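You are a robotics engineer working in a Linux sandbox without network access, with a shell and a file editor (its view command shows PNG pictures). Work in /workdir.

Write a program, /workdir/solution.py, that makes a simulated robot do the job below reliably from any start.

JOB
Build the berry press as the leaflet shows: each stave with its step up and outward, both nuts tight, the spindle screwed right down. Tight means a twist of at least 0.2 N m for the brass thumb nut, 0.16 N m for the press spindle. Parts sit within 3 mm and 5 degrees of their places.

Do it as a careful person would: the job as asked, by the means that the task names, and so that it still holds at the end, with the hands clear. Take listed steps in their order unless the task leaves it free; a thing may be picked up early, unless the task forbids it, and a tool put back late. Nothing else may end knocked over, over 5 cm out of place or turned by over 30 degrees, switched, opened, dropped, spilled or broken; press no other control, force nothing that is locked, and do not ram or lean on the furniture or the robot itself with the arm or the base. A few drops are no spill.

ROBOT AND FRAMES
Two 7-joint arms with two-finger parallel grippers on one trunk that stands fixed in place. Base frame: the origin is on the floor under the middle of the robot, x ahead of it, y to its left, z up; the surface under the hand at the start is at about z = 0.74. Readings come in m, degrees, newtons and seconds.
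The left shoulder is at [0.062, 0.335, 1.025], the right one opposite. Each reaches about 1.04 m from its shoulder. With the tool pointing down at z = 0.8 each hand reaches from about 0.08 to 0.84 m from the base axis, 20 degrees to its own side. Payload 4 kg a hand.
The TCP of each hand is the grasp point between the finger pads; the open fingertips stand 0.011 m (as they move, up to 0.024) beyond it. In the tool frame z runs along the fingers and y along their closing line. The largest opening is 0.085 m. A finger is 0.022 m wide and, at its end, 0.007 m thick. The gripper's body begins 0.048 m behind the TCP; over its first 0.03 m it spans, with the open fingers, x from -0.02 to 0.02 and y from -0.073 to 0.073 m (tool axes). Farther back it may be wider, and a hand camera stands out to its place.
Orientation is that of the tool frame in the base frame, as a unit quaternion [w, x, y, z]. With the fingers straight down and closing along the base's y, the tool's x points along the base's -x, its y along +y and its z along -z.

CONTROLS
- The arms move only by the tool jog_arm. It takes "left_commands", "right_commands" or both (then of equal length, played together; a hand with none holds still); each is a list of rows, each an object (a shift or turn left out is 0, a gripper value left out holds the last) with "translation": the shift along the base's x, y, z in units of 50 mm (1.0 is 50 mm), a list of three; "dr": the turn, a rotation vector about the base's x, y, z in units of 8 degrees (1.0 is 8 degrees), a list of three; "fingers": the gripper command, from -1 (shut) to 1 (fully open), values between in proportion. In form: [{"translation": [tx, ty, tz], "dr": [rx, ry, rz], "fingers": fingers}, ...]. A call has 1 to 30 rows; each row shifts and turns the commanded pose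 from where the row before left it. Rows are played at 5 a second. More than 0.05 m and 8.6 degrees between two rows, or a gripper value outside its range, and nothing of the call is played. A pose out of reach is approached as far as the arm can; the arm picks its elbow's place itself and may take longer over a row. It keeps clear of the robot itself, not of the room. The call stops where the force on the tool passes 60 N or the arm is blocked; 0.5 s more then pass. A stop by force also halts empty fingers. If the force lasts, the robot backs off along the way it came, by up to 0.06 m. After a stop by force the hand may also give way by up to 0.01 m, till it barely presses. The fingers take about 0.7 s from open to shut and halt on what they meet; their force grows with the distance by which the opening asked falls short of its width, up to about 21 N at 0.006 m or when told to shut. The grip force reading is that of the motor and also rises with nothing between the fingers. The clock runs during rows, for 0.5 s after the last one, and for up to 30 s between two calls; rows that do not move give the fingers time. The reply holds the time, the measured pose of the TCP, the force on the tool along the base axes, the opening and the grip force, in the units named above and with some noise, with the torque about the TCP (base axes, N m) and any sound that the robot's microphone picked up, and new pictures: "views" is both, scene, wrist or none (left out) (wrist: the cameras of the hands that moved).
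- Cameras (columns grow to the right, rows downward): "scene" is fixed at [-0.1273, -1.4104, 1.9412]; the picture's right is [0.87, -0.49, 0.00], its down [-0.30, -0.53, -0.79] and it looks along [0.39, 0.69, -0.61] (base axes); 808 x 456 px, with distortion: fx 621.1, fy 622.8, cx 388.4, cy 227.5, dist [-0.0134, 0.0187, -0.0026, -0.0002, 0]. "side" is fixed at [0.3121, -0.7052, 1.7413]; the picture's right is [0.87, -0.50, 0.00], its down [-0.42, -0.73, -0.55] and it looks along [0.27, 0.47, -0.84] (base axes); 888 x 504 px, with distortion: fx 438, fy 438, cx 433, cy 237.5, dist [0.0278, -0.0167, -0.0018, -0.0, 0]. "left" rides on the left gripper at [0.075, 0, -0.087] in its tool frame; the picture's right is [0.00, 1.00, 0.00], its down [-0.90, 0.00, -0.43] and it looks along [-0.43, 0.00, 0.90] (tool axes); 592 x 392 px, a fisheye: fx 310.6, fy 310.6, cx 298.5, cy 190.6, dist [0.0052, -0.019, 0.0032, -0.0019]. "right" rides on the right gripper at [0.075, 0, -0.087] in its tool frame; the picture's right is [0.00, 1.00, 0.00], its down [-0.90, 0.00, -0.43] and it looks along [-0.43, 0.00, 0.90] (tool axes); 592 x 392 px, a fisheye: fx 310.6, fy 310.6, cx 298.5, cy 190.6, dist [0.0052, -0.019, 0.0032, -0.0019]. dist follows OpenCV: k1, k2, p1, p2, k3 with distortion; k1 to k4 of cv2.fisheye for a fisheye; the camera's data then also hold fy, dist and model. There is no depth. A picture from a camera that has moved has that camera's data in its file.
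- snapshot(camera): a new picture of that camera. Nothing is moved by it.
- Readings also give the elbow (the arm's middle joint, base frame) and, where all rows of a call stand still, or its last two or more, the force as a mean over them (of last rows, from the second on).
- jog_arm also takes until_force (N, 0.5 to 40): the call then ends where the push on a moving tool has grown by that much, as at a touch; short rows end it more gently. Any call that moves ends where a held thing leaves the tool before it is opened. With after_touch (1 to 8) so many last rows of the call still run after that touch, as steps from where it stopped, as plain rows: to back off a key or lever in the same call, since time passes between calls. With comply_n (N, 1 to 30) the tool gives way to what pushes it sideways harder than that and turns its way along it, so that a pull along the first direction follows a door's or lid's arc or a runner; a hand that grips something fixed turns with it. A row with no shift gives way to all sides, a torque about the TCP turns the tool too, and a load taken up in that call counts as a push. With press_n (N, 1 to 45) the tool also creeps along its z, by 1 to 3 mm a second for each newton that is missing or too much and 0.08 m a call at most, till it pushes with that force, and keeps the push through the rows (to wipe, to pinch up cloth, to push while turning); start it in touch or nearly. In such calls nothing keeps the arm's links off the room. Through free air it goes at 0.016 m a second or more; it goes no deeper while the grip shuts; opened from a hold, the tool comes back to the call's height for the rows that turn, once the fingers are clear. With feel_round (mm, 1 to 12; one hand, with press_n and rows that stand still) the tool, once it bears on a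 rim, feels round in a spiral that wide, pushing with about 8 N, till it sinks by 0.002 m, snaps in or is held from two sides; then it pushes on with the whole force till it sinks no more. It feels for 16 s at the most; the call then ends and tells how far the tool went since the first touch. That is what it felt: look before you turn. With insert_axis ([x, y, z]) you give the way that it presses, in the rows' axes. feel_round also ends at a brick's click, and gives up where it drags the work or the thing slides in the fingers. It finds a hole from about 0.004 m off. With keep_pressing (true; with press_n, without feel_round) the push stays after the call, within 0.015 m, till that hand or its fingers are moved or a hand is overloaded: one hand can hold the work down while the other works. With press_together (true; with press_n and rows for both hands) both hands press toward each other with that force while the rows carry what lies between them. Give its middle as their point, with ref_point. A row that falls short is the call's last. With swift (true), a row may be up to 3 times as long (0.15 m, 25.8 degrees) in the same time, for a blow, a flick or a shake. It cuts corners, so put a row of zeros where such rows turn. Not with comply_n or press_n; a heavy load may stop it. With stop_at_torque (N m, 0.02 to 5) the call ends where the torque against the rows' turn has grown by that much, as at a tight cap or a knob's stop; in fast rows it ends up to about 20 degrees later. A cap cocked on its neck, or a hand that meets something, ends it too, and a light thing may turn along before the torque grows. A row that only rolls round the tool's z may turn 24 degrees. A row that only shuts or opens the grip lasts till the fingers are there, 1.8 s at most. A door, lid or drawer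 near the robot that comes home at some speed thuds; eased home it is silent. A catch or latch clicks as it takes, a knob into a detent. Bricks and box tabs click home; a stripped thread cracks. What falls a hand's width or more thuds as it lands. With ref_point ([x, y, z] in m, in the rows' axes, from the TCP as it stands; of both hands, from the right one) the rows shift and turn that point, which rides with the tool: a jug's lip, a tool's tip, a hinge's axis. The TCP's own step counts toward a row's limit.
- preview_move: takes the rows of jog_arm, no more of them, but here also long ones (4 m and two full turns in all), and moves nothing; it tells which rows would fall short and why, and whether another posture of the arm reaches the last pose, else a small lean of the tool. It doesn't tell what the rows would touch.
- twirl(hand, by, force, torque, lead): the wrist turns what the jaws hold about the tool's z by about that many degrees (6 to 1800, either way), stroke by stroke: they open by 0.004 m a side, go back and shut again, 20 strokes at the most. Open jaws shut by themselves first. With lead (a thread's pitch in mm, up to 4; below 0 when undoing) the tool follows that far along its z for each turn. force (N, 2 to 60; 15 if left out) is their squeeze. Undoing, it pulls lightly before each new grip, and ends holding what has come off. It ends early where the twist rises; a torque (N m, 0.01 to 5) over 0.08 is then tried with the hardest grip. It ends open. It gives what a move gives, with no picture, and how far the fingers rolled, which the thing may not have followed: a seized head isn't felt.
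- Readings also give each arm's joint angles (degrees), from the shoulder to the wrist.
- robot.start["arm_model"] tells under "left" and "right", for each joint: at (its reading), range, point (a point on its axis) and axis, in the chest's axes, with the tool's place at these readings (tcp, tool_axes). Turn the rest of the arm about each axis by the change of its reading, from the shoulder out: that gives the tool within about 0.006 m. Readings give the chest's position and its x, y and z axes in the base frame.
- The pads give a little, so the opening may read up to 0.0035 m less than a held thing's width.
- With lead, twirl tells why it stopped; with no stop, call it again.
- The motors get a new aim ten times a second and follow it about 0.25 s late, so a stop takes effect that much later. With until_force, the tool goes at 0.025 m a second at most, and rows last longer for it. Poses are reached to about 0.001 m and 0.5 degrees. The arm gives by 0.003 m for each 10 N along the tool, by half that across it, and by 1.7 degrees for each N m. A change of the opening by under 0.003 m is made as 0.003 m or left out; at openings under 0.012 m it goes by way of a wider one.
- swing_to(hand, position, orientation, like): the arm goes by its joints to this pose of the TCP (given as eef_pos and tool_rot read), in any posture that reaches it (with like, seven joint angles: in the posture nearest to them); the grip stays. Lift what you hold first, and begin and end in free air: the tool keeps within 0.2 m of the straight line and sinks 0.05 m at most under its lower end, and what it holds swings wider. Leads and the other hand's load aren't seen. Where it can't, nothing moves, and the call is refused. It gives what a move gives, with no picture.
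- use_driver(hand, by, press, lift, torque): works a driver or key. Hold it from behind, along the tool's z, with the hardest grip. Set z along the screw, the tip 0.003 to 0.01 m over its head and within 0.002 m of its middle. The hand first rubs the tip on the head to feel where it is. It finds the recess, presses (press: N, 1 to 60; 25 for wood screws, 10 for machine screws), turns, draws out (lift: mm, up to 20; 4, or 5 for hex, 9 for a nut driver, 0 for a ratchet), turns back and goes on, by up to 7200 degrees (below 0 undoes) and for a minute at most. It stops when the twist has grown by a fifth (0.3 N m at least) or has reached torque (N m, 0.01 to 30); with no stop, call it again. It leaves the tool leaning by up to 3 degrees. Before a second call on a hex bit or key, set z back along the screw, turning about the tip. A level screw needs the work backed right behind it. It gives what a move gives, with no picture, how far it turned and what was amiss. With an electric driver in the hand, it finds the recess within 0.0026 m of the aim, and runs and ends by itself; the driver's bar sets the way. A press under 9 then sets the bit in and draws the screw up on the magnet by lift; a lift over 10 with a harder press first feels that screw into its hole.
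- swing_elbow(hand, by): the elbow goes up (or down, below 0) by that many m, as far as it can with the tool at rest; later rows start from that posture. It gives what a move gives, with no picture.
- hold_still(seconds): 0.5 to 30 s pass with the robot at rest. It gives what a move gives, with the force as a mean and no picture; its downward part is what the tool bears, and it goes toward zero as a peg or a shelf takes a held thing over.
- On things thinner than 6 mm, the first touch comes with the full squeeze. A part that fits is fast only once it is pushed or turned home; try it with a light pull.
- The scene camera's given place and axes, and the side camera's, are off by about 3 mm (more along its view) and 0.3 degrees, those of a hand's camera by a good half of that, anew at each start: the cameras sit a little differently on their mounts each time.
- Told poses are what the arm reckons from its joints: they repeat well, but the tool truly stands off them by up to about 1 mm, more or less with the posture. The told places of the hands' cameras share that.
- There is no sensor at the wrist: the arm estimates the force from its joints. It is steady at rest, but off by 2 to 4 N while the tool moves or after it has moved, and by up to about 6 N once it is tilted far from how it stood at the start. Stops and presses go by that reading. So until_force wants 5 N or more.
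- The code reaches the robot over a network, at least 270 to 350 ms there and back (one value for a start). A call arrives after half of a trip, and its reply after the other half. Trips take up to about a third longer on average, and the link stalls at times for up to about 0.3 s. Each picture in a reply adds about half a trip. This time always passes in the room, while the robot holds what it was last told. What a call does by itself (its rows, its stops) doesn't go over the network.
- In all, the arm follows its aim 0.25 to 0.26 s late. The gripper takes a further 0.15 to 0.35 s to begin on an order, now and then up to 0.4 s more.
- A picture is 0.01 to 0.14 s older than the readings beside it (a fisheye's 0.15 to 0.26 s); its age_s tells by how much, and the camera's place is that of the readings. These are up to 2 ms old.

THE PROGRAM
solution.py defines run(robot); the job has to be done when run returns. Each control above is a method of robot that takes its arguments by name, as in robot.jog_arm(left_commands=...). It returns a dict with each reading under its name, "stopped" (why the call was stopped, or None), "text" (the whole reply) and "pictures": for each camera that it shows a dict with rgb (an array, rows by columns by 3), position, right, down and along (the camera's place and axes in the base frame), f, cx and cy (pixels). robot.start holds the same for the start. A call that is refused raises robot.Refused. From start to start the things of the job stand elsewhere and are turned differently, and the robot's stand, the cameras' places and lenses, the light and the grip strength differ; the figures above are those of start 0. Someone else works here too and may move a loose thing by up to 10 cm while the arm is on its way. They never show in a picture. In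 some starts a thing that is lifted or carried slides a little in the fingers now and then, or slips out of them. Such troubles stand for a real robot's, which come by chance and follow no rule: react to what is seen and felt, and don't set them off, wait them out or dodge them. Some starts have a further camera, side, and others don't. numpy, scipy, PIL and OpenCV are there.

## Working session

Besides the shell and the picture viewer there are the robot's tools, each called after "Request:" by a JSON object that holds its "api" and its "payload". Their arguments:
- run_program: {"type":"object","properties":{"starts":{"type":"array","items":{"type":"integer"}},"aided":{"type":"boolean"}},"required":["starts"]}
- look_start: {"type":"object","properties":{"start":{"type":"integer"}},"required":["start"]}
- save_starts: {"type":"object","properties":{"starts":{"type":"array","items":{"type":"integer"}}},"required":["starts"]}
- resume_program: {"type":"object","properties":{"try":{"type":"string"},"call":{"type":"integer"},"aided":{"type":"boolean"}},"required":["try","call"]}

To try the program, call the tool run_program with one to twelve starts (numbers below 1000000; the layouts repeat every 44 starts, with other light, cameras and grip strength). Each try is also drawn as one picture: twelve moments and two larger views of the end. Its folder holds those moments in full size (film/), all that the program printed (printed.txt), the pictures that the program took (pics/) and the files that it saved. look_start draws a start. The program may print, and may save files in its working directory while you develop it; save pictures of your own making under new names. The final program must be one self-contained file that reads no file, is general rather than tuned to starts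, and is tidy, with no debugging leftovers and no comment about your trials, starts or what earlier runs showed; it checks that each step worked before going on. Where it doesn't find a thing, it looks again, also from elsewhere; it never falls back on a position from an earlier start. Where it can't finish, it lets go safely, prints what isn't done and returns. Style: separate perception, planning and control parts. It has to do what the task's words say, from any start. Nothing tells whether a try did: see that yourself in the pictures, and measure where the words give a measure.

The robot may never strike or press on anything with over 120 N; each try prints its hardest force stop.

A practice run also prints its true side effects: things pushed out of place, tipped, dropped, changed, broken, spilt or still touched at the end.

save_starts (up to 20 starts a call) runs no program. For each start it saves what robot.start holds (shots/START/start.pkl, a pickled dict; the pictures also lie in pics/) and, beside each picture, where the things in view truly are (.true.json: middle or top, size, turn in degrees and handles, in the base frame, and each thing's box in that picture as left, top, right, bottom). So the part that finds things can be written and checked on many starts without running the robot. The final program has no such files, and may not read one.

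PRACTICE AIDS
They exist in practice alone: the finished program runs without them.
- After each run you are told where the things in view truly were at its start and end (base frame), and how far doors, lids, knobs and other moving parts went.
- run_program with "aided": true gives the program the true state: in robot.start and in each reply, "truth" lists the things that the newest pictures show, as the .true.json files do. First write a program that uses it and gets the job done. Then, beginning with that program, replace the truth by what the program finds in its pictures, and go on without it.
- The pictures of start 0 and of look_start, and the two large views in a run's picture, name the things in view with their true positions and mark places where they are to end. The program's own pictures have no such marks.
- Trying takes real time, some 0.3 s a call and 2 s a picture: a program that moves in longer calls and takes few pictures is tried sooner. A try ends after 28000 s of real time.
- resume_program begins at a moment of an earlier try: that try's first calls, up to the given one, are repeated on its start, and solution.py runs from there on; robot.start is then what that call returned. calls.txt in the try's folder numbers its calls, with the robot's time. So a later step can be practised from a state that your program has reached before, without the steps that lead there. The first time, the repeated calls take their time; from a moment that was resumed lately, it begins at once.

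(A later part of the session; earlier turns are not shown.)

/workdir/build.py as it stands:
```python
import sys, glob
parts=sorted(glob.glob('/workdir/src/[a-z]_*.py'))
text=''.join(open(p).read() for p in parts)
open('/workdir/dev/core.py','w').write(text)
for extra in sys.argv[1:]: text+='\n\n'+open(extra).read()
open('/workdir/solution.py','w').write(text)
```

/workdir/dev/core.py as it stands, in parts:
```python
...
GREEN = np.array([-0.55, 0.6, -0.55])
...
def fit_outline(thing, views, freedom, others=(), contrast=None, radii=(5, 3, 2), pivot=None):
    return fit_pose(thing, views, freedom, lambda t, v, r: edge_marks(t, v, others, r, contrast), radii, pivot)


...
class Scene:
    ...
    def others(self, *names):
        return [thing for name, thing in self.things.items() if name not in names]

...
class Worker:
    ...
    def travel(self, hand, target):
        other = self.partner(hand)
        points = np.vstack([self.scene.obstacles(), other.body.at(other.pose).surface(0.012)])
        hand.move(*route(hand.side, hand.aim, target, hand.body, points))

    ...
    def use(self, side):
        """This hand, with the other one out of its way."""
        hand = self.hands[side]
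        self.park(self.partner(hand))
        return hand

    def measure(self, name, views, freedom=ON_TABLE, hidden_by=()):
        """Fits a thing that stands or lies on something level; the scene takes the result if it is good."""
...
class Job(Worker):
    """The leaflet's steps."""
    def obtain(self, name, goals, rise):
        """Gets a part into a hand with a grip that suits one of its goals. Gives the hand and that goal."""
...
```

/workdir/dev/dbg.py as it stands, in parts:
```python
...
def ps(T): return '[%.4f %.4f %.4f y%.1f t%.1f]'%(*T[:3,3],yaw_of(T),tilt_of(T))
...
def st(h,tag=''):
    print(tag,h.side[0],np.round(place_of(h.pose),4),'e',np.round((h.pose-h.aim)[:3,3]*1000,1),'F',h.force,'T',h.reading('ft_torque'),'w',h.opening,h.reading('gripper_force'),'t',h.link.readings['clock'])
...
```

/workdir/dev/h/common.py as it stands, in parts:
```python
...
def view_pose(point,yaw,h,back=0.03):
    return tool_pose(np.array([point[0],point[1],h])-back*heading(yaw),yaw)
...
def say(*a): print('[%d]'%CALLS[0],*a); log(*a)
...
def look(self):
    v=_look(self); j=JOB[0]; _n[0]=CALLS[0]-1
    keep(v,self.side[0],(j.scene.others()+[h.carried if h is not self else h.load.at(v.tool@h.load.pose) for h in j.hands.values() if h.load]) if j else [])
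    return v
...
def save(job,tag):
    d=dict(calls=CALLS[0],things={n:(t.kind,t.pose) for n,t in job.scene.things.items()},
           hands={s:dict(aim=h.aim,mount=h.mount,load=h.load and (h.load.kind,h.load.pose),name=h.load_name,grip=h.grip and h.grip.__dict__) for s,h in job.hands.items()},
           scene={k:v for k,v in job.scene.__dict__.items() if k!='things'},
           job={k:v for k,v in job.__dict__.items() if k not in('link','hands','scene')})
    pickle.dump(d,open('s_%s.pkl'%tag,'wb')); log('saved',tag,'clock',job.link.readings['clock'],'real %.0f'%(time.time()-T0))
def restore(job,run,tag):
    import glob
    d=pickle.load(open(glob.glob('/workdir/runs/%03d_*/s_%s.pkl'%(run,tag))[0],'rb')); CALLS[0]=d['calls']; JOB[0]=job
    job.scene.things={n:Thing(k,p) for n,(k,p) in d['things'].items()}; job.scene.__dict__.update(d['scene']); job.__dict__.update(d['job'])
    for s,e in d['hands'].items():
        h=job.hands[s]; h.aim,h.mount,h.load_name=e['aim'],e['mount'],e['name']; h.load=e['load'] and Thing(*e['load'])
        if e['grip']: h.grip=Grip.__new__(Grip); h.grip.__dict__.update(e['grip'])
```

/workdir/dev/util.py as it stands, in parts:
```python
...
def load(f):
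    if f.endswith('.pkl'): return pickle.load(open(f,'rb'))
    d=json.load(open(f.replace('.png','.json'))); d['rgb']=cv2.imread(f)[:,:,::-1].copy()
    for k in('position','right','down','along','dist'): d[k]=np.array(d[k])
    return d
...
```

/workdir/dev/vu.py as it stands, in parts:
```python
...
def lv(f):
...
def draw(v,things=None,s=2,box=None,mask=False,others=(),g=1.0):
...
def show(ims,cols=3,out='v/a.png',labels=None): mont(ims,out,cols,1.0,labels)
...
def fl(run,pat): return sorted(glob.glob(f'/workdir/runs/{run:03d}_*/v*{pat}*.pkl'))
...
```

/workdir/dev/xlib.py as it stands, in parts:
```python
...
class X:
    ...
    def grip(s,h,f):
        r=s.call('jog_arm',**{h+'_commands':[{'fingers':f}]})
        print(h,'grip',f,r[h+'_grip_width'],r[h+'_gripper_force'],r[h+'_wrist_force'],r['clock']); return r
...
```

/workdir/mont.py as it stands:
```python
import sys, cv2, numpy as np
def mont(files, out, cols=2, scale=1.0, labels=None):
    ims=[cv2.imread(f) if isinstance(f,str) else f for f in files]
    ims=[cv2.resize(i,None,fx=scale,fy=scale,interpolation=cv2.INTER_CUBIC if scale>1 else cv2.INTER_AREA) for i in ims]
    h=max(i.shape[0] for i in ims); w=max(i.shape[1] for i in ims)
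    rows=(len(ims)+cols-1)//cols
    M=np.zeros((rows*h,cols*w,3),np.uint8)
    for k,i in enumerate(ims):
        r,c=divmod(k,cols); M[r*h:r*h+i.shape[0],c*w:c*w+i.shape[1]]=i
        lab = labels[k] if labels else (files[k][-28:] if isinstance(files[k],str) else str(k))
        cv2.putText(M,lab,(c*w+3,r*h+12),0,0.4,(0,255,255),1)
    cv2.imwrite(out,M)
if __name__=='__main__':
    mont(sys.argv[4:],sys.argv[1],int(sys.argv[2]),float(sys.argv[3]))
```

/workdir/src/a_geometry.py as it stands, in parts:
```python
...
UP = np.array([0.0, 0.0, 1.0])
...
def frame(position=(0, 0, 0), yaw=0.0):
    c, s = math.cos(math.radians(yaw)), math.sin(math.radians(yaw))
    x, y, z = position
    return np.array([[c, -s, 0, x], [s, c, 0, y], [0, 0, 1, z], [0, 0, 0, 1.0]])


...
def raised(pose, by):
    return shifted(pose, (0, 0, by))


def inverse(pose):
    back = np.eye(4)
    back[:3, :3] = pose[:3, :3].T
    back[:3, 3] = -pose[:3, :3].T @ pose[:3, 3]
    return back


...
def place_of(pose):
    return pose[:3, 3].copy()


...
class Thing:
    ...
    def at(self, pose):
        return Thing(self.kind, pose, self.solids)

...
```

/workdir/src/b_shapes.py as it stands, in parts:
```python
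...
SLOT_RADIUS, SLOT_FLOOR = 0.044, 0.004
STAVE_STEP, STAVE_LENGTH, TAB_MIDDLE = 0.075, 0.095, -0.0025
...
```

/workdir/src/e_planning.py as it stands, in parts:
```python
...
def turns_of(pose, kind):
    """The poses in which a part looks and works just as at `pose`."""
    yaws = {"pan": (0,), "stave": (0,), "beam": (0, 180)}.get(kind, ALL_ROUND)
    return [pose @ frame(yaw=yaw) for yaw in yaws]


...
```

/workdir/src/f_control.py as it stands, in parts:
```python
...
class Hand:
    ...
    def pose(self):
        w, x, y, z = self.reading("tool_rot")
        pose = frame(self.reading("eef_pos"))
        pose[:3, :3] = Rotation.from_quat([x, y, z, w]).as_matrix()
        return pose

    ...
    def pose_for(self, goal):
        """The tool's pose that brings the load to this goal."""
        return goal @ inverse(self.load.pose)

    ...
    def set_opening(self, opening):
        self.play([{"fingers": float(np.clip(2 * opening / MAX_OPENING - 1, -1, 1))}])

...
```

```bash
cd /workdir; cat src/f_control.py src/g_skills.py src/h_job.py
```

```text
# =====================================================================================
# Control
# =====================================================================================

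ROW_SHIFT, ROW_TURN, MAX_ROWS = 0.05, 8.0, 30
BRISK, STEADY, SLOW, CREEP = 0.04, 0.02, 0.006, 0.002


def quaternion(pose):
    x, y, z, w = Rotation.from_matrix(pose[:3, :3]).as_quat()
    return [float(w), float(x), float(y), float(z)]


def rows_along(start, poses):
    """Rows through the poses and the pose where they end. The robot reads three decimals,
    so each row makes up for the rounding of the one before."""
    rows, now = [], start
    for pose in poses:
        shift = np.round((pose[:3, 3] - now[:3, 3]) / ROW_SHIFT, 3)
        turn = np.round(rotation_between(now, pose) / ROW_TURN, 3)
        rows.append({"translation": shift.tolist(), "dr": turn.tolist()})
        now = frame(now[:3, 3] + shift * ROW_SHIFT) @ turned(turn * ROW_TURN) @ frame(-now[:3, 3]) @ now
    return rows, now


class Link:
    """The robot and its latest readings."""

    def __init__(self, robot):
        self.robot, self.readings = robot, robot.start

    def call(self, control, **arguments):
        try:
            reply = getattr(self.robot, control)(**arguments)
        except self.robot.Refused as refusal:
            raise Trouble(f"{control} was refused: {refusal}") from None
        if "left_eef_pos" in reply:
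            self.readings = reply
        return reply


class Hand:
    """One arm with its gripper and camera.

    `aim` is the pose that it was last told; `load` is the thing that it holds, in the tool frame.
    """

    def __init__(self, link, side):
        self.link, self.side = link, side
        self.aim = self.pose
        self.mount = np.eye(4)
        self.load, self.load_name, self.grip = None, None, None

    def reading(self, name):
        return self.link.readings[f"{self.side}_{name}"]

    @property
    def pose(self):
        w, x, y, z = self.reading("tool_rot")
        pose = frame(self.reading("eef_pos"))
        pose[:3, :3] = Rotation.from_quat([x, y, z, w]).as_matrix()
        return pose

    @property
    def opening(self):
        return self.reading("grip_width")

    @property
    def force(self):
        return np.array(self.reading("wrist_force"))

    @property
    def body(self):
        """The gripper with its load, in the tool frame."""
        return joined(gripper(np.eye(4), self.opening), *([self.load] if self.load else []))

    @property
    def carried(self):
        """The load where it is in the room."""
        return self.load.at(self.pose @ self.load.pose)

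    def pose_for(self, goal):
        """The tool's pose that brings the load to this goal."""
        return goal @ inverse(self.load.pose)

    def holds(self, width):
        return max(0.002, width - 0.004) < self.opening < width + 0.003

    def play(self, rows, **options):
        return self.link.call("jog_arm", **{f"{self.side}_commands": rows}, **options)

    def follow(self, poses, **options):
        """Goes through the poses, one row each. Gives the reason if the arm stopped early."""
        for first in range(0, len(poses), MAX_ROWS):
            rows, end = rows_along(self.aim, poses[first:first + MAX_ROWS])
            reply = self.play(rows, **options)
            self.aim = self.pose if reply["stopped"] or "press_n" in options else end
            if reply["stopped"]:
                return reply["stopped"]
        return None

    def go(self, *targets, pace=BRISK, **options):
        """Moves in straight lines from target to target."""
        poses, start = [], self.aim
        for target in targets:
            poses += line_between(self.side, start, target, pace)
            start = target
        return self.follow(poses, **options)

    def move(self, *targets, pace=BRISK):
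        """Moves through free air, and makes sure that the hand arrives."""
        for _ in range(2):
            stopped = self.go(*targets, pace=pace)
            if stopped:
                raise Trouble(f"the {self.side} hand {stopped}")
            if (np.linalg.norm(place_of(self.pose) - place_of(self.aim)) < 0.003
                    and np.linalg.norm(rotation_between(self.pose, self.aim)) < 2):
                return
            self.aim, targets = self.pose, targets[-1:]
        raise Trouble(f"the {self.side} hand falls short of its aim")

    def settle(self, target, point=(0, 0, 0), tolerance=0.0004):
        """Trims the aim till a point in the tool frame is over the place that it has at `target`."""
        for _ in range(4):
            miss = (apply(self.pose, point) - apply(target, point)) * (1, 1, 0)
            if np.linalg.norm(miss) < tolerance:
                return
            self.go(shifted(self.aim, -0.9 * miss))

    def touch(self, way, force=6.0, pace=CREEP):
        """Shifts the hand by `way` or till it meets something. True if it did."""
        start, along = self.aim, unit(np.asarray(way, float))
        stopped = self.go(shifted(start, way), pace=pace, until_force=force)
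        if stopped and "row's line" in stopped:
            self.aim = shifted(start, along * (along @ (place_of(self.pose) - place_of(start))))
        return bool(stopped)

    def swing(self, target):
        """Takes the arm to the target in a posture with the elbow up and the wrist unwound."""
        self.link.call("swing_to", hand=self.side, position=place_of(target).tolist(),
                       orientation=quaternion(target), like=easy_joints(self.side, target))
        self.aim = target

    def rest(self, rows=2, **options):
        return self.play([{}] * rows, **options)

    def set_opening(self, opening):
        self.play([{"fingers": float(np.clip(2 * opening / MAX_OPENING - 1, -1, 1))}])

    def look(self):
        reply = self.rest(views="wrist")
        return View(reply["pictures"][self.side], place_of(self.pose), self.opening, self.mount)


PARK = {"left": tool_pose((0.24, 0.5, 1.08), 45), "right": tool_pose((0.24, -0.5, 1.08), -45)}
HOVER = 0.05
ON_TABLE = (0.004, 0.004, 0, 0, 0, 4)
IN_HAND = (0.0015, 0.0008, 0.001, 1.0, 2.0, 0.5)
CONTRAST = {"base": WARM, "stave": WARM, "stamp": WARM, "post": WARM, "nut": WARM, "rack": WARM, "block": WARM,
            "hoop": GREEN, "beam": GREEN}
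SEARCH = np.vstack([[(0, 0, 0)] * 2, ring(1, 0, 4), ring(1.5, 0, 4, 45), ring(2.2, 0, 8)])


class Worker:
    """The two hands' skills: travelling, looking closely, taking, seating and letting go."""

    def __init__(self, robot):
        self.link = Link(robot)
        self.hands = {side: Hand(self.link, side) for side in SHOULDER}
        self.scene = Scene()

    def partner(self, hand):
        return self.hands["left" if hand.side == "right" else "right"]

    def travel(self, hand, target):
        other = self.partner(hand)
        points = np.vstack([self.scene.obstacles(), other.body.at(other.pose).surface(0.012)])
        hand.move(*route(hand.side, hand.aim, target, hand.body, points))

    def park(self, hand):
        if gap(hand.aim, PARK[hand.side]) > 0.02:
            self.travel(hand, PARK[hand.side])

    def use(self, side):
        """This hand, with the other one out of its way."""
        hand = self.hands[side]
        self.park(self.partner(hand))
        return hand

    def measure(self, name, views, freedom=ON_TABLE, hidden_by=()):
        """Fits a thing that stands or lies on something level; the scene takes the result if it is good."""
        thing, others = self.scene[name], self.scene.others(name) + list(hidden_by)
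        pivot = frame(place_of(thing.pose))
        if thing.kind == "pan":
            fit = fit_holes(thing, views, freedom, others, (4, 3, 2), pivot)
        else:
            fit = fit_outline(thing, views, freedom, others, CONTRAST.get(thing.kind), (8, 4, 3, 2), pivot)
        if fit.good():
            thing.pose = fit.pose
        return fit

    def measure_load(self, hand, view):
        """Finds how the load sits in the fingers. False if the picture does not show that well."""
        thing = hand.load.at(view.tool @ hand.load.pose)
        pivot = view.tool @ frame((0, 0, fingertip(hand.opening) - 0.008))
        if thing.kind == "pan":
            fit = fit_holes(thing, [view], (0.003, 0.003, 0.003, 4, 4, 3), (), (6, 4, 3, 2), pivot)
        else:
            fit = fit_outline(thing, [view], IN_HAND, self.scene.others(), CONTRAST.get(thing.kind), (6, 4, 3, 2), pivot)
        if fit.good():
            hand.load.pose = inverse(view.tool) @ fit.pose
        return fit.good()

    def take(self, hand, name, grip, draw=0.03):
        """Grips a thing after a close look at it and lifts it by `draw`."""
        thing = self.scene[name]
        hand.set_opening(grip.opening)
        self.travel(hand, within_reach(hand.side, backed(thing.pose @ grip.pose, HOVER)))
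        if not self.measure(name, [hand.look()]).good():
            raise Trouble(f"the {name} is not where it was")
        pose = thing.pose @ grip.pose
        near = backed(pose, 0.022)
        hand.move(near)
        hand.settle(near)
        if hand.touch(0.022 * pose[:3, 2], 10, SLOW):
            hand.move(backed(hand.aim, HOVER))
            raise Trouble(f"the fingers met something on the way to the {name}")
        self.close_on(hand, name, grip)
        hand.move(raised(hand.aim, draw), pace=0.01)

    def close_on(self, hand, name, grip):
        hand.set_opening(0)
        if not hand.holds(grip.width):
            hand.set_opening(grip.opening)
            hand.move(backed(hand.aim, HOVER), pace=STEADY)
            raise Trouble(f"the fingers did not get hold of the {name}")
        thing = self.scene.things.pop(name)
        miss = inverse(hand.pose) @ thing.pose @ grip.pose
        held = frame((miss[0, 3], 0, miss[2, 3])) @ inverse(grip.pose)
        hand.load, hand.load_name, hand.grip = thing.at(held), name, grip

    def let_go(self, hand, pose=None, draw=0.035):
        """Opens and draws back. The scene gets the load at `pose`, else where the hand had it."""
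        self.scene.things[hand.load_name] = hand.carried if pose is None else hand.load.at(pose)
        hand.load = None
        hand.set_opening(hand.grip.width + 0.009)
        hand.move(backed(hand.aim, draw), pace=0.01)

    def seat(self, hand, locate, entry, enough, step=0.001, force=6):
        """Lowers the load into a close fit, trying round about where it catches.

        `locate()` looks and gives the load's goal. It can first catch at the height `entry`
        over that goal, and is taken to be in once it is less than `enough` over it.
        """
        for attempt, offset in enumerate(SEARCH):
            if attempt in (0, 1, 6, 10):
                goal = locate()
            hover = raised(hand.pose_for(shifted(goal, offset * step)), entry + 0.003)
            hand.move(raised(hover, 0.003), hover, pace=0.01)
            hand.settle(hover, place_of(hand.load.pose))
            hand.touch(-(entry + 0.003 - enough + 0.004) * UP, force)
            if hand.carried.pose[2, 3] - goal[2, 3] < enough:
                return goal
            hand.move(raised(hand.aim, hover[2, 3] + 0.003 - hand.aim[2, 3]), pace=SLOW)
        raise Trouble(f"the {hand.load_name} does not go into its place")


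# =====================================================================================
# The job
# =====================================================================================

class Job(Worker):
    """The leaflet's steps."""

    def obtain(self, name, goals, rise):
        """Gets a part into a hand with a grip that suits one of its goals. Gives the hand and that goal."""
        thing, points = self.scene[name], self.scene.obstacles(name)

        def placing(side, grip):
            return choose_goal(side, inverse(grip.pose), grip.width + 0.009, goals, rise, points)

        side, grip = choose_grip(thing, fitting_grips(thing.kind), points, lambda s, g: placing(s, g)[1])
        if side is None:
            raise Trouble(f"no hand can bring the {name} to its place")
        hand = self.use(side)
        self.take(hand, name, grip)
        return hand, placing(side, grip)[0]

    def fit_stave(self, name, slot):
        pan = self.scene["pan"]
        hand, goal = self.obtain(name, [pan.pose @ PAN_SLOTS[slot]], 0.1)
        lookout = raised(hand.pose_for(goal), STAVE_LENGTH + 0.012)
        lookout = shifted(lookout, (place_of(pan.pose) - place_of(goal) + 0.02 * lookout[:3, 0]) * (1, 1, 0))

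        def locate():
            self.travel(hand, lookout)
            view = hand.look()
            if not (self.measure_load(hand, view) and self.measure("pan", [view], hidden_by=[hand.carried]).good()):
                raise Trouble("the stave or the pan is not seen well")
            place = pan.pose @ PAN_SLOTS[slot]
            hand.move(raised(hand.pose_for(place), STAVE_LENGTH + 0.008), raised(hand.pose_for(place), 0.03), pace=STEADY)
            return place

        goal = self.seat(hand, locate, PAN_PLATE - SLOT_FLOOR, 0.012)
        hand.touch(-0.012 * UP)
        self.let_go(hand, goal)
```

```bash
cd /workdir; cat dev/dbg.py dev/h/common.py dev/h/p8.py dev/vu.py; grep -n "saved staves" runs/020_start5/log.txt
```

```text
import pickle
np.set_printoptions(suppress=True,linewidth=200)
def ps(T): return '[%.4f %.4f %.4f y%.1f t%.1f]'%(*T[:3,3],yaw_of(T),tilt_of(T))
def dps(A,B):
    D=inverse(A)@B; return str(np.round(D[:3,3]*1000,1))+str(np.round(rotation_between(np.eye(4),D),1))
def st(h,tag=''):
    print(tag,h.side[0],np.round(place_of(h.pose),4),'e',np.round((h.pose-h.aim)[:3,3]*1000,1),'F',h.force,'T',h.reading('ft_torque'),'w',h.opening,h.reading('gripper_force'),'t',h.link.readings['clock'])
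_n=[0]
def keep(v,tag,things=()):
    _n[0]+=1
    pickle.dump({'rgb':v.rgb.astype(np.uint8),'focal':v.focal,'centre':v.centre,'dist':v.dist,'tool':v.tool,'opening':v.opening,'mount':v.mount,'things':[(t.kind,t.pose) for t in things]},open('v%03d_%s.pkl'%(_n[0],tag),'wb'))
    return v
def truth(link,name):
    return [t for t in link.readings.get('truth',[]) if name in t['name']]
import time,os
def tb(link,*names):
    r=link.call('snapshot',camera='scene')
    print([(t['centre'],t['yaw'],t['tilt']) for t in r.get('truth',[]) if any(n in t['name'] for n in names)])
def view_pose(point,yaw,h,back=0.03):
    return tool_pose(np.array([point[0],point[1],h])-back*heading(yaw),yaw)
CALLS=[0]; JOB=[None]; LOG=open('log.txt','w'); T0=time.time()
def log(*a): print('[%d]'%CALLS[0],*a,file=LOG,flush=True)
def say(*a): print('[%d]'%CALLS[0],*a); log(*a)
_call=Link.call
def call(self,control,**k):
    CALLS[0]+=1
    r=_call(self,control,**k)
    if r.get('stopped') and 'as much as was asked' not in r['stopped']: log('STOP',control,r['stopped'])
    if r.get('sound') or 'sound' in r['text'] or 'heard' in r['text']: log('SOUND',[l for l in r['text'].split('\n') if 'sound' in l or 'heard' in l])
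    return r
Link.call=call
_look=Hand.look
def look(self):
    v=_look(self); j=JOB[0]; _n[0]=CALLS[0]-1
    keep(v,self.side[0],(j.scene.others()+[h.carried if h is not self else h.load.at(v.tool@h.load.pose) for h in j.hands.values() if h.load]) if j else [])
    return v
Hand.look=look
_fit=fit_pose
def fit_pose(thing,views,*a,**k):
    f=_fit(thing,views,*a,**k); log('fit',thing.kind,dps(thing.pose,f.pose),'%.2f'%f.support,f.count); return f
_touch=Hand.touch
def touch(self,way,*a,**k):
    z=self.pose[2,3]; r=_touch(self,way,*a,**k); log('touch',np.round(np.array(way)*1000,1),r,'went %.1f'%(1000*(self.pose[2,3]-z)),ps(self.carried.pose) if self.load else ps(self.pose),self.force); return r
Hand.touch=touch
def save(job,tag):
    d=dict(calls=CALLS[0],things={n:(t.kind,t.pose) for n,t in job.scene.things.items()},
           hands={s:dict(aim=h.aim,mount=h.mount,load=h.load and (h.load.kind,h.load.pose),name=h.load_name,grip=h.grip and h.grip.__dict__) for s,h in job.hands.items()},
           scene={k:v for k,v in job.scene.__dict__.items() if k!='things'},
           job={k:v for k,v in job.__dict__.items() if k not in('link','hands','scene')})
    pickle.dump(d,open('s_%s.pkl'%tag,'wb')); log('saved',tag,'clock',job.link.readings['clock'],'real %.0f'%(time.time()-T0))
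def restore(job,run,tag):
    import glob
    d=pickle.load(open(glob.glob('/workdir/runs/%03d_*/s_%s.pkl'%(run,tag))[0],'rb')); CALLS[0]=d['calls']; JOB[0]=job
    job.scene.things={n:Thing(k,p) for n,(k,p) in d['things'].items()}; job.scene.__dict__.update(d['scene']); job.__dict__.update(d['job'])
    for s,e in d['hands'].items():
        h=job.hands[s]; h.aim,h.mount,h.load_name=e['aim'],e['mount'],e['name']; h.load=e['load'] and Thing(*e['load'])
        if e['grip']: h.grip=Grip.__new__(Grip); h.grip.__dict__.update(e['grip'])
def run(robot):
    job=Job(robot); JOB[0]=job; CALLS[0]=92
    L,R=job.hands['left'],job.hands['right']
    L.mount=nudge(np.array([-0.0006,0.0002,-0.0026,0,0,0])); R.mount=nudge(np.array([-0.0006,0.0004,-0.0021,0,0,0]))
    T=job.scene.things; f=lambda x,y,yaw=0,z=0.74:frame((x+0.001,y,z),yaw)
    T['base']=Thing('base',f(0.5086,0.0368,188.7)); T['pan']=Thing('pan',f(0.5086,0.0384,-170.5,0.768)); T['rack']=Thing('rack',f(0.5805,-0.2305,174))
    for i,s in enumerate(RACK_SLOTS): T['stave%d'%i]=Thing('stave',T['rack'].pose@s)
    T['hoop']=Thing('hoop',f(0.5967,0.4733)); T['stamp']=Thing('stamp',f(0.3772,0.3714)); T['post0']=Thing('post',f(0.4126,0.4547)); T['post1']=Thing('post',f(0.4235,0.212))
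    T['beam']=Thing('beam',f(0.349,0.056,73)); T['nut0']=Thing('nut',f(0.438,-0.1406)); T['nut1']=Thing('nut',f(0.475,-0.187)); T['block']=Thing('block',f(0.4229,-0.324))
    d=np.array([0.341-0.334,-0.293+0.224,0]); T['spindle']=Thing('spindle',f(0.334,-0.224,bearing(d),0.746)@turned((0,88,0)))
    for i,k in enumerate((3,4,5,6,7,8,9,0,1,2)):
        job.fit_stave('stave%d'%i,k); save(job,'stave%d'%i)
    job.park(R); save(job,'staves')
    tb(job.link,'pan','base','stave')
import sys; sys.path.insert(0,'/workdir/dev'); sys.path.insert(0,'/workdir')
from core import *
import core, glob, pickle, json, os
from mont import mont
exec(open('/workdir/dev/dbg.py').read())
def lv(f):
    d=pickle.load(open(f,'rb'))
    if 'reading' in d:
        r=d['reading']; side=min(('left','right'),key=lambda s:np.linalg.norm(np.array(r[s+'_eef_pos'])-d['position']))
        w,x,y,z=r[side+'_tool_rot']; T=frame(r[side+'_eef_pos']); T[:3,:3]=Rotation.from_quat([x,y,z,w]).as_matrix()
        return View(d,T[:3,3],r[side+'_grip_width'])
    v=View.__new__(View); v.__dict__.update(d); v.rgb=v.rgb.astype(np.float32); v._free=None
    if 'told' in d: v.tool[:3,:3]=d['told'][:3,:3]@CAMERA[:3,:3].T
    v.things=[Thing(k,p) for k,p in d['things'] if k in SHAPES]; v.name=f
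    for k,val in getattr(View,'DEFAULTS',{}).items(): v.__dict__.setdefault(k,val)
    return v
def sv(s,side):
    r=pickle.load(open(f'/workdir/shots/{s}/start.pkl','rb'))
    w,x,y,z=r[side+'_tool_rot']; T=frame(r[side+'_eef_pos']); T[:3,:3]=Rotation.from_quat([x,y,z,w]).as_matrix()
    return View(r['pictures'][side],T[:3,3],r[side+'_grip_width'])
def draw(v,things=None,s=2,box=None,mask=False,others=(),g=1.0):
    things=getattr(v,'things',[]) if things is None else things
    im=(255*(v.rgb[:,:,::-1]/255)**g).astype(np.uint8)
    im=cv2.resize(im,None,fx=s,fy=s,interpolation=cv2.INTER_CUBIC)
    if mask:
        m=cv2.resize(v.free,None,fx=s,fy=s)>0.5; e=m^cv2.erode(m.astype(np.uint8),np.ones((3,3))).astype(bool); im[e]=(255,255,0)
    for t in things:
        P,_=visible_outline(t,v,others)
        if t.kind=='pan': P=np.vstack([P,apply(t.pose,PAN_HOLES)])
        for u in (v.project(P)+0.5)*s-0.5: cv2.circle(im,(int(round(u[0]*8)),int(round(u[1]*8))),5,(255,0,255),-1,cv2.LINE_AA,3)
    if box is not None:
        if np.ndim(box[0])==1:
            c=v.project(np.array(box[0])); w=box[1]; h=box[2] if len(box)>2 else w; box=(c[0]-w,c[1]-h,c[0]+w,c[1]+h)
        x0,y0=int(box[0]*s),int(box[1]*s); W,H=int((box[2]-box[0])*s),int((box[3]-box[1])*s); B=1500
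        im=cv2.copyMakeBorder(im,B,B,B,B,0)[y0+B:y0+B+H,x0+B:x0+B+W]
    return im
def show(ims,cols=3,out='v/a.png',labels=None): mont(ims,out,cols,1.0,labels)
def ortho(v,pose,half,res,z=0.0,hy=None):
    hy=half if hy is None else hy
    xs=np.arange(-half,half,res)+res/2; ys=np.arange(-hy,hy,res)+res/2
    X,Y=np.meshgrid(xs,-ys); P=apply(pose,np.stack([X,Y,np.full_like(X,z)],-1))
    u=v.project(P).astype(np.float32)
    return cv2.remap(v.rgb[:,:,::-1].astype(np.uint8),u,None,cv2.INTER_CUBIC)
def grid(im,half,res,step=0.01,hy=None):
    im=im.copy(); hy=half if hy is None else hy
    for x in np.arange(-int(half/step),int(half/step)+1)*step:
        for y in np.arange(-int(hy/step),int(hy/step)+1)*step:
            cv2.circle(im,(int(round(((x+half)/res-0.5)*8)),int(round(((hy-y)/res-0.5)*8))),8,(255,0,255) if (x or y) else (0,0,255),-1,cv2.LINE_AA,3)
    return im
def fl(run,pat): return sorted(glob.glob(f'/workdir/runs/{run:03d}_*/v*{pat}*.pkl'))
os.chdir('/workdir')
74:[307] saved staves clock 580.4 real 144
```

View /workdir/runs/004_start5/pics/005_right.png

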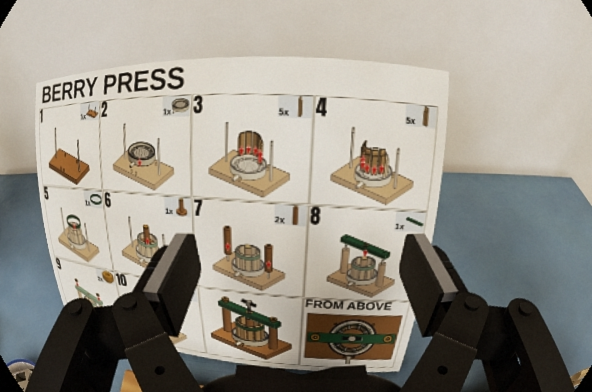

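View /workdir/start0/pics/000_side.png

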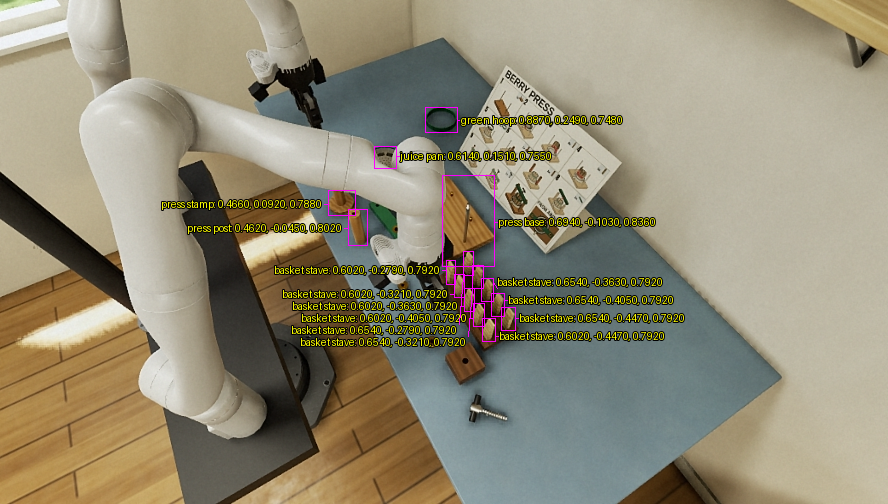

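```bash
cd /workdir; ls runs/020_start5 runs/020_start5/film; tail -30 runs/020_start5/log.txt; cat dev/h/p1.py dev/h/p3.py dev/h/p4.py
```

```text
runs/020_start5:
calls.txt
film
film.png
log.txt
pics
printed.txt
s_stave0.pkl
s_stave1.pkl
s_stave2.pkl
s_stave3.pkl
s_stave4.pkl
s_stave5.pkl
s_stave6.pkl
s_stave7.pkl
s_stave8.pkl
s_stave9.pkl
s_staves.pkl
solution.py
v096_r.pkl
v106_r.pkl
v118_r.pkl
v125_r.pkl
v138_r.pkl
v149_r.pkl
v159_r.pkl
v167_r.pkl
v177_r.pkl
v189_r.pkl
v199_r.pkl
v212_r.pkl
v222_r.pkl
v232_r.pkl
v242_r.pkl
v253_r.pkl
v264_r.pkl
v274_r.pkl
v281_r.pkl
v292_r.pkl
v299_r.pkl

runs/020_start5/film:
00_192s.png
01_219s.png
02_244s.png
03_274s.png
04_306s.png
05_340s.png
06_358s.png
07_400s.png
08_446s.png
09_498s.png
10_555s.png
11_581s.png
[229] saved stave5 clock 437.8 real 89
[232] fit stave [ 1.4 -0.4  0. ][ 0.   0.  -1.1] 0.88 127
[238] touch [  0.   0. -22.] False went -22.5 [0.6127 -0.1912 0.8477 y83.0 t179.7] [ 0.8 -0.7  1.6]
[242] fit stave [0.3 1.2 0.1][ 0.3 -0.2  0. ] 0.87 115
[242] fit pan [ 0.2 -0.3  0. ][0. 0. 0.] 1.00 46
[247] touch [ -0.  -0. -13.] False went -12.8 [0.4699 0.0580 0.7813 y154.2 t0.4] [2.3 1.5 2.3]
[248] touch [ -0.  -0. -12.] False went -9.2 [0.4703 0.0580 0.7721 y154.2 t0.3] [ 1.5 -0.7  6.1]
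[250] saved stave6 clock 472.5 real 102
[253] fit stave [ 1.5 -0.2  0. ][ 0.   0.  -0.3] 0.98 127
[259] touch [  0.   0. -22.] False went -21.7 [0.6082 -0.2329 0.8492 y83.9 t179.5] [1.4 0.9 0.4]
[264] fit stave [-0.5 -0.1 -0.1][-0.5  0.5  0. ] 0.96 114
[264] fit pan [-0.2 -0.2  0. ][ 0.   0.  -0.3] 1.00 46
[268] touch [ -0.  -0. -13.] False went -13.3 [0.4661 0.0309 0.7797 y-170.0 t0.2] [0.9 1.  2.1]
[269] touch [ -0.  -0. -12.] False went -8.0 [0.4669 0.0317 0.7717 y-170.0 t0.1] [ 0.1 -1.5  6.4]
[271] saved stave7 clock 508.0 real 116
[274] fit stave [ 1.6 -0.5  0. ][ 0.   0.  -1.1] 0.98 128
[277] touch [  0.   0. -22.] False went -22.9 [0.6033 -0.2739 0.8472 y83.1 t179.8] [1.3 0.1 2.5]
[281] fit stave [-0.1  0.2 -0.3][-0.3  0.2  0. ] 0.96 112
[281] fit pan [0.2 0.2 0. ][ 0.  0. -0.] 1.00 46
[285] touch [ -0.  -0. -13.] False went -13.1 [0.4790 0.0072 0.7804 y-133.9 t0.3] [1.3 0.5 1.6]
[286] touch [ -0.  -0. -12.] True went -8.8 [0.4794 0.0075 0.7716 y-133.9 t0.3] [ 1.2 -0.2  3.2]
[288] saved stave8 clock 539.4 real 130
[292] fit stave [ 1.8 -0.1  0. ][0.  0.  0.4] 0.96 127
[295] touch [  0.   0. -22.] False went -22.3 [0.5998 -0.3164 0.8477 y-95.4 t179.8] [-1.1 -0.7  0.5]
[299] fit stave [-0.4 -0.6  0.1][-0.7  0.2  0. ] 0.98 115
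[299] fit pan [-0.5  0.1  0. ][ 0.  0. -0.] 1.00 48
[303] touch [ -0.  -0. -13.] False went -13.0 [0.5030 -0.0043 0.7802 y-98.0 t0.4] [ 1.1 -0.6  1.4]
[304] touch [ -0.  -0. -12.] True went -8.4 [0.5032 -0.0047 0.7719 y-98.0 t0.3] [1.  0.7 2.7]
[306] saved stave9 clock 576.1 real 143
[307] saved staves clock 580.4 real 144
def tb(link):
    r=link.call('snapshot',camera='scene')
    print([(t['centre'],t['yaw'],t['tilt']) for t in r.get('truth',[]) if 'base' in t['name']])
def run(robot):
    link=Link(robot); L,R=Hand(link,'left'),Hand(link,'right')
    L.swing(tool_pose((0.45,0.35,1.05),0)); R.swing(tool_pose((0.45,-0.35,1.05),0))
    st(L);st(R)
    rod=np.array([0.5777,0.1323,0.89])
    L.set_opening(0.04)
    # closing along x (yaw -90 puts the camera to -y)
    g=tool_pose(rod,-90)
    print(L.go(raised(g,0.1),g)); st(L,'at')
    L.set_opening(0); L.rest(3); st(L,'grip')
    for k in range(4):
        print(L.go(shifted(L.aim,(-0.01,0,0)),pace=SLOW)); st(L,'drag')
    tb(link)
    L.set_opening(0.04); L.go(raised(L.aim,0.1)); st(L)
    tb(link)
    rod=np.array([0.5721,-0.0677,0.89])
    v=keep(L.look(),'base')
    base=Thing('base',frame((0.555,0.0323,0.74),186))
    L.go(tool_pose((0.5,0.1,1.05),0)); v2=keep(L.look(),'base')
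    f=fit_outline(base,[v,v2],(0.02,0.02,0,0,0,8),radii=(25,12,6,3,2),contrast=WARM); print(ps(f.pose),f.support)
    base.pose=f.pose
    rods=[apply(base.pose,(0,y,0.15)) for y in (-0.1,0.1)]
    print(rods)
    yaw=yaw_of(base.pose)-180
    gl,gr=tool_pose(rods[0],yaw),tool_pose(rods[1],yaw)
    L.go(raised(gl,0.1),gl); L.set_opening(0); L.rest(3); st(L,'grip')
    for k in range(4):
        print(L.go(raised(L.aim,0.005),pace=SLOW)); L.rest(3); st(L,'lift')
    tb(link)
    L.go(gl,pace=SLOW)
    R.set_opening(0.04)
    print(R.go(raised(gr,0.1),gr)); R.set_opening(0); R.rest(3); st(R,'grip'); st(L)
    def both(d,n):
        rows=[{'translation':list(np.array(d)/n/0.05)}]*n+[{}]*3
        r=link.call('jog_arm',left_commands=rows,right_commands=rows); L.aim=shifted(L.aim,d); R.aim=shifted(R.aim,d); print(r['stopped']); st(L); st(R)
    both((0,0,0.02),4); tb(link)
    both((-0.045,0,0),8); both((0,0,-0.02),5)
    L.set_opening(0.04); R.set_opening(0.04); both((0,0,0.12),4); tb(link)
def run(robot):
    link=Link(robot); L,R=Hand(link,'left'),Hand(link,'right')
    S=pickle.load(open('/workdir/runs/010_start5/state.pkl','rb')); L.mount=S['mount']; base=Thing('base',S['base'])
    pan=Thing('pan',frame((0.5583,0.2960,0.74),175.5))
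    g=pan.pose@tool_pose((-0.064,0,0.025+0.024),90)
    print(L.go(g,pace=SLOW)); st(L,'at')
    g=pan.pose@tool_pose((-0.0695,0,0.025+0.024),90)
    print(L.go(g,pace=CREEP)); st(L,'out')
    g=pan.pose@tool_pose((-0.0695,0,0.008+0.024),90)
    print(L.go(g,pace=CREEP,until_force=6)); st(L,'down')
    keep(L.look(),'in',[pan])
    L.set_opening(0); L.rest(3); st(L,'grip')
    v=keep(L.look(),'grip',[pan])
    f=fit_holes(pan.at(pan.pose@frame((-0.005,0,0))),[v],(0.003,0.003,0,0,0,3),radii=(5,3,2)); print(ps(f.pose),f.support,f.count)
    held=inverse(L.pose)@f.pose
    print(L.go(raised(g,0.05),pace=SLOW)); L.rest(3); st(L,'up')
    v=keep(L.look(),'held',[pan.at(L.pose@held)])
    f=fit_holes(pan.at(L.pose@held),[v],(0.003,0.003,0.003,4,4,3),radii=(7,5,3,2),pivot=L.pose); print(ps(f.pose),f.support,f.count,dps(L.pose@held,f.pose))
    tb(link,'pan','base')
    pickle.dump(dict(mount=L.mount,base=base.pose,held=inverse(L.pose)@f.pose),open('state.pkl','wb'))
def run(robot):
    link=Link(robot); L,R=Hand(link,'left'),Hand(link,'right')
    S=pickle.load(open('/workdir/runs/011_start5/state.pkl','rb')); L.mount=S['mount']; base=Thing('base',frame((0.5098,0.0368,0.74),188.6)); held=S['held']
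    goal=base.pose@frame((-0.0015,0,BASE_TOP)); pan=Thing('pan',goal)
    g=goal@inverse(held)
    print(L.go(raised(L.aim,0.2),raised(g,0.19),raised(g,0.025))); st(L,'over')
    v=keep(L.look(),'held',[pan.at(L.pose@held),base])
    f=fit_holes(pan.at(L.pose@held),[v],(0.003,0.003,0.003,4,4,3),radii=(5,3,2),pivot=L.pose); print(ps(f.pose),f.support,f.count,dps(L.pose@held,f.pose))
    held=inverse(L.pose)@f.pose; g=goal@inverse(held)
    print(L.go(raised(g,0.014),pace=SLOW));print(L.go(raised(g,-0.004),pace=CREEP,until_force=7)); st(L,'down'); print(ps(L.pose@held))
    L.set_opening(0.012); L.rest(3); st(L,'open')
    v=keep(L.look(),'open',[pan,base]); f=fit_holes(pan,[v],(0.004,0.004,0.003,0,0,3),radii=(6,3,2)); print(dps(base.pose,f.pose),f.support,f.count)
    print(L.go(shifted(L.aim,-0.002*heading(188.6)),pace=CREEP)); st(L,'back')
    print(L.go(raised(L.aim,0.03),pace=SLOW)); st(L,'up')
    v=keep(L.look(),'open',[pan,base]); f=fit_holes(pan,[v],(0.004,0.004,0.003,0,0,3),radii=(6,3,2)); print(dps(base.pose,f.pose),f.support,f.count)
    pan.pose=f.pose
    L.go(raised(L.aim,0.18),tool_pose((0.3,0.45,1.05),30)); L.set_opening(0.085)
    tb(link,'pan','base')
    vs=[]
    for yaw in (-80,10,100):
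        R.go(view_pose(place_of(pan.pose),yaw,0.97)); vs.append(keep(R.look(),'cal',[pan,base]))
    R.mount,pan.pose=calibrate_mount(vs,pan); print(dps(np.eye(4),R.mount),ps(pan.pose))
    rack=Thing('rack',frame((0.580,-0.230,0.74),174))
    staves=[Thing('stave',rack.pose@s) for s in RACK_SLOTS]
    R.set_opening(0.022)
    vs=[]
    for yaw,p in ((-96,(0.58,-0.17)),(-6,(0.55,-0.23)),(84,(0.58,-0.29))):
        R.go(tool_pose((*p,0.96),yaw)); vs.append(keep(R.look(),'rack',[rack]+staves))
    for s in staves:
        f=fit_outline(s,vs,(0.002,0.002,0.001,1,1,2),others=[rack]+[o for o in staves if o is not s]); print(dps(s.pose,f.pose),round(f.support,2),f.count); s.pose=f.pose
    pickle.dump(dict(mountL=L.mount,mountR=R.mount,base=base.pose,pan=pan.pose,staves=[s.pose for s in staves],rack=rack.pose),open('state.pkl','wb'))
```

```bash
cd /workdir; cat > dev/h/p9.py <<'EOF'
def run(robot):
    job=Job(robot); restore(job,20,'staves')
    L,R=job.hands['left'],job.hands['right']; S=job.scene
    pan=S['pan']
    job.use('left'); L.set_opening(0.085)
    vs=[]
    for yaw in (-60,30):
        job.travel(L,view_pose(place_of(S['hoop'].pose),yaw,0.86,0.02)); vs.append(L.look())
    f=job.measure('hoop',vs)
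    vs=[]
    for yaw in (-60,30):
        job.travel(L,view_pose(place_of(pan.pose),yaw,0.99,0.04)); vs.append(L.look())
    f=job.measure('pan',vs)
    for i in range(10):
        t=S['stave%d'%i]
        f=fit_outline(t,vs,(0.0005,0.0005,0,3,3,1),S.others('stave%d'%i),None,(5,3,2)); 
    hand,goal=job.obtain('hoop',turns_of(pan.pose@frame((0,0,SLOT_FLOOR+STAVE_STEP)),'hoop'),0.05)
    say(hand.side,ps(goal),ps(hand.grip.pose)); st(hand,'held')
    v=hand.look()
    t=hand.load.at(v.tool@hand.load.pose)
    f=fit_outline(t,[v],(0.002,0.002,0.002,5,5,3),S.others(),GREEN,(10,6,4,3,2),v.tool@frame((0,0,0.016)))
    hand.load.pose=inverse(v.tool)@f.pose; say(ps(f.pose))
    job.travel(hand,raised(hand.pose_for(goal),0.035))
    v=hand.look(); st(hand,'over')
    save(job,'hoopover')
EOF
python3 build.py dev/dbg.py dev/h/common.py dev/h/p9.py
```

```text
(no output)
```

Request:
{"api": "resume_program", "payload": {"try": "020_start5", "call": 307, "aided": true}}

```text
start 5: the program crashed; ended at 601 s after 9 calls; force stops 0; side effects: none; picture: runs/021_start5/film.png
truly, at the start (base frame, m): press base middle [0.576, 0.033, 0.836], turned -92.0 degrees; juice pan middle [0.543, 0.297, 0.755], turned -95.0 degrees; basket stave middle [0.564, -0.144, 0.792], turned -96.0 degrees; basket stave middle [0.559, -0.186, 0.792], turned -96.0 degrees; basket stave middle [0.555, -0.228, 0.792], turned -96.0 degrees; basket stave middle [0.55, -0.269, 0.792], turned -96.0 degrees; basket stave middle [0.546, -0.311, 0.792], turned -96.0 degrees; basket stave middle [0.616, -0.15, 0.792], turned -96.0 degrees; basket stave middle [0.611, -0.192, 0.792], turned -96.0 degrees; basket stave middle [0.607, -0.233, 0.792], turned -96.0 degrees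; basket stave middle [0.602, -0.275, 0.792], turned -96.0 degrees; basket stave middle [0.597, -0.317, 0.792], turned -96.0 degrees; green hoop middle [0.598, 0.473, 0.748], turned 63.0 degrees; press stamp middle [0.378, 0.372, 0.788], turned -66.0 degrees; press post middle [0.424, 0.212, 0.802], turned -5.0 degrees; press post middle [0.414, 0.455, 0.802], turned 87.0 degrees
truly, at the end (base frame, m): press base middle [0.51, 0.037, 0.836], turned -81.0 degrees; juice pan middle [0.494, 0.036, 0.783], turned -80.0 degrees; basket stave middle [0.531, 0.0, 0.819], turned 28.0 degrees; basket stave middle [0.55, 0.019, 0.819], turned 64.0 degrees; basket stave middle [0.553, 0.047, 0.819], turned 100.0 degrees; basket stave middle [0.541, 0.07, 0.819], turned 136.0 degrees; basket stave middle [0.516, 0.083, 0.819], turned 172.0 degrees; basket stave middle [0.489, 0.078, 0.819], turned -152.0 degrees; basket stave middle [0.471, 0.058, 0.819], turned -116.0 degrees; basket stave middle [0.467, 0.032, 0.819], turned -80.0 degrees; basket stave middle [0.48, 0.008, 0.819], turned -44.0 degrees; basket stave middle [0.504, -0.005, 0.819], turned -8.0 degrees; green hoop middle [0.598, 0.473, 0.748], turned 63.0 degrees; press stamp middle [0.378, 0.372, 0.788], turned -66.0 degrees; press post middle [0.424, 0.212, 0.802], turned -5.0 degrees; press post middle [0.414, 0.455, 0.802], turned 87.0 degrees
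Traceback (most recent call last):
  File "solution.py", line 1240, in run
    hand,goal=job.obtain('hoop',turns_of(pan.pose@frame((0,0,SLOT_FLOOR+STAVE_STEP)),'hoop'),0.05)
              ~~~~~~~~~~^^^^^^^^^^^^^^^^^^^^^^^^^^^^^^^^^^^^^^^^^^^^^^^^^^^^^^^^^^^^^^^^^^^^^^^^^^
  File "solution.py", line 1138, in obtain
    raise Trouble(f"no hand can bring the {name} to its place")
<run_path>.Trouble: no hand can bring the hoop to its place
```

```bash
cd /workdir; cat runs/021_start5/log.txt; cd dev; cat > t.py <<'EOF'
from vu import *
vs=[lv(f) for f in fl(21,'')]
ims=[]
for v in vs[:2]:
    h=[t for t in v.things if t.kind=='hoop']
    ims.append(draw(v,h,s=2,box=(place_of(h[0].pose),130,110)))
for v in vs[2:]:
    h=[t for t in v.things if t.kind=='pan']
    ims.append(draw(v,[t for t in v.things if t.kind=='stave'],s=2,box=(place_of(h[0].pose)+0.06*UP,130,110),others=v.things))
show(ims,2)
EOF
python3 t.py
```

```text
[312] fit hoop [ 0.4 -0.4  0. ][ 0.   0.  -1.3] 0.85 538
[316] fit pan [0.3 0.2 0. ][0.  0.  0.1] 1.00 144
[316] fit stave [0.  0.5 0. ][-0.4 -0.1  0.6] 0.95 166
[316] fit stave [ 0.  -0.4  0. ][0.2 0.2 0.3] 0.92 159
[316] fit stave [0.1 0.2 0. ][ 0.1 -0.3  0.5] 0.96 159
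[316] fit stave [0.1 0.4 0. ][0.3 0.1 1. ] 0.84 171
[316] fit stave [-0.1  0.2  0. ][-0.5 -0.2  0.2] 0.78 157
[316] fit stave [ 0.2 -0.   0. ][ 0.2  0.5 -0.2] 0.82 167
[316] fit stave [ 0.4 -0.2  0. ][ 0.3 -0.8 -0.1] 0.82 148
[316] fit stave [0.4 0.2 0. ][ 0.2 -0.8  0.5] 0.87 142
[316] fit stave [0.1 0.4 0. ][ 0.1 -0.5 -0.2] 0.81 175
[316] fit stave [0.3 0.3 0. ][-0.4  0.2  0.1] 0.73 142
```

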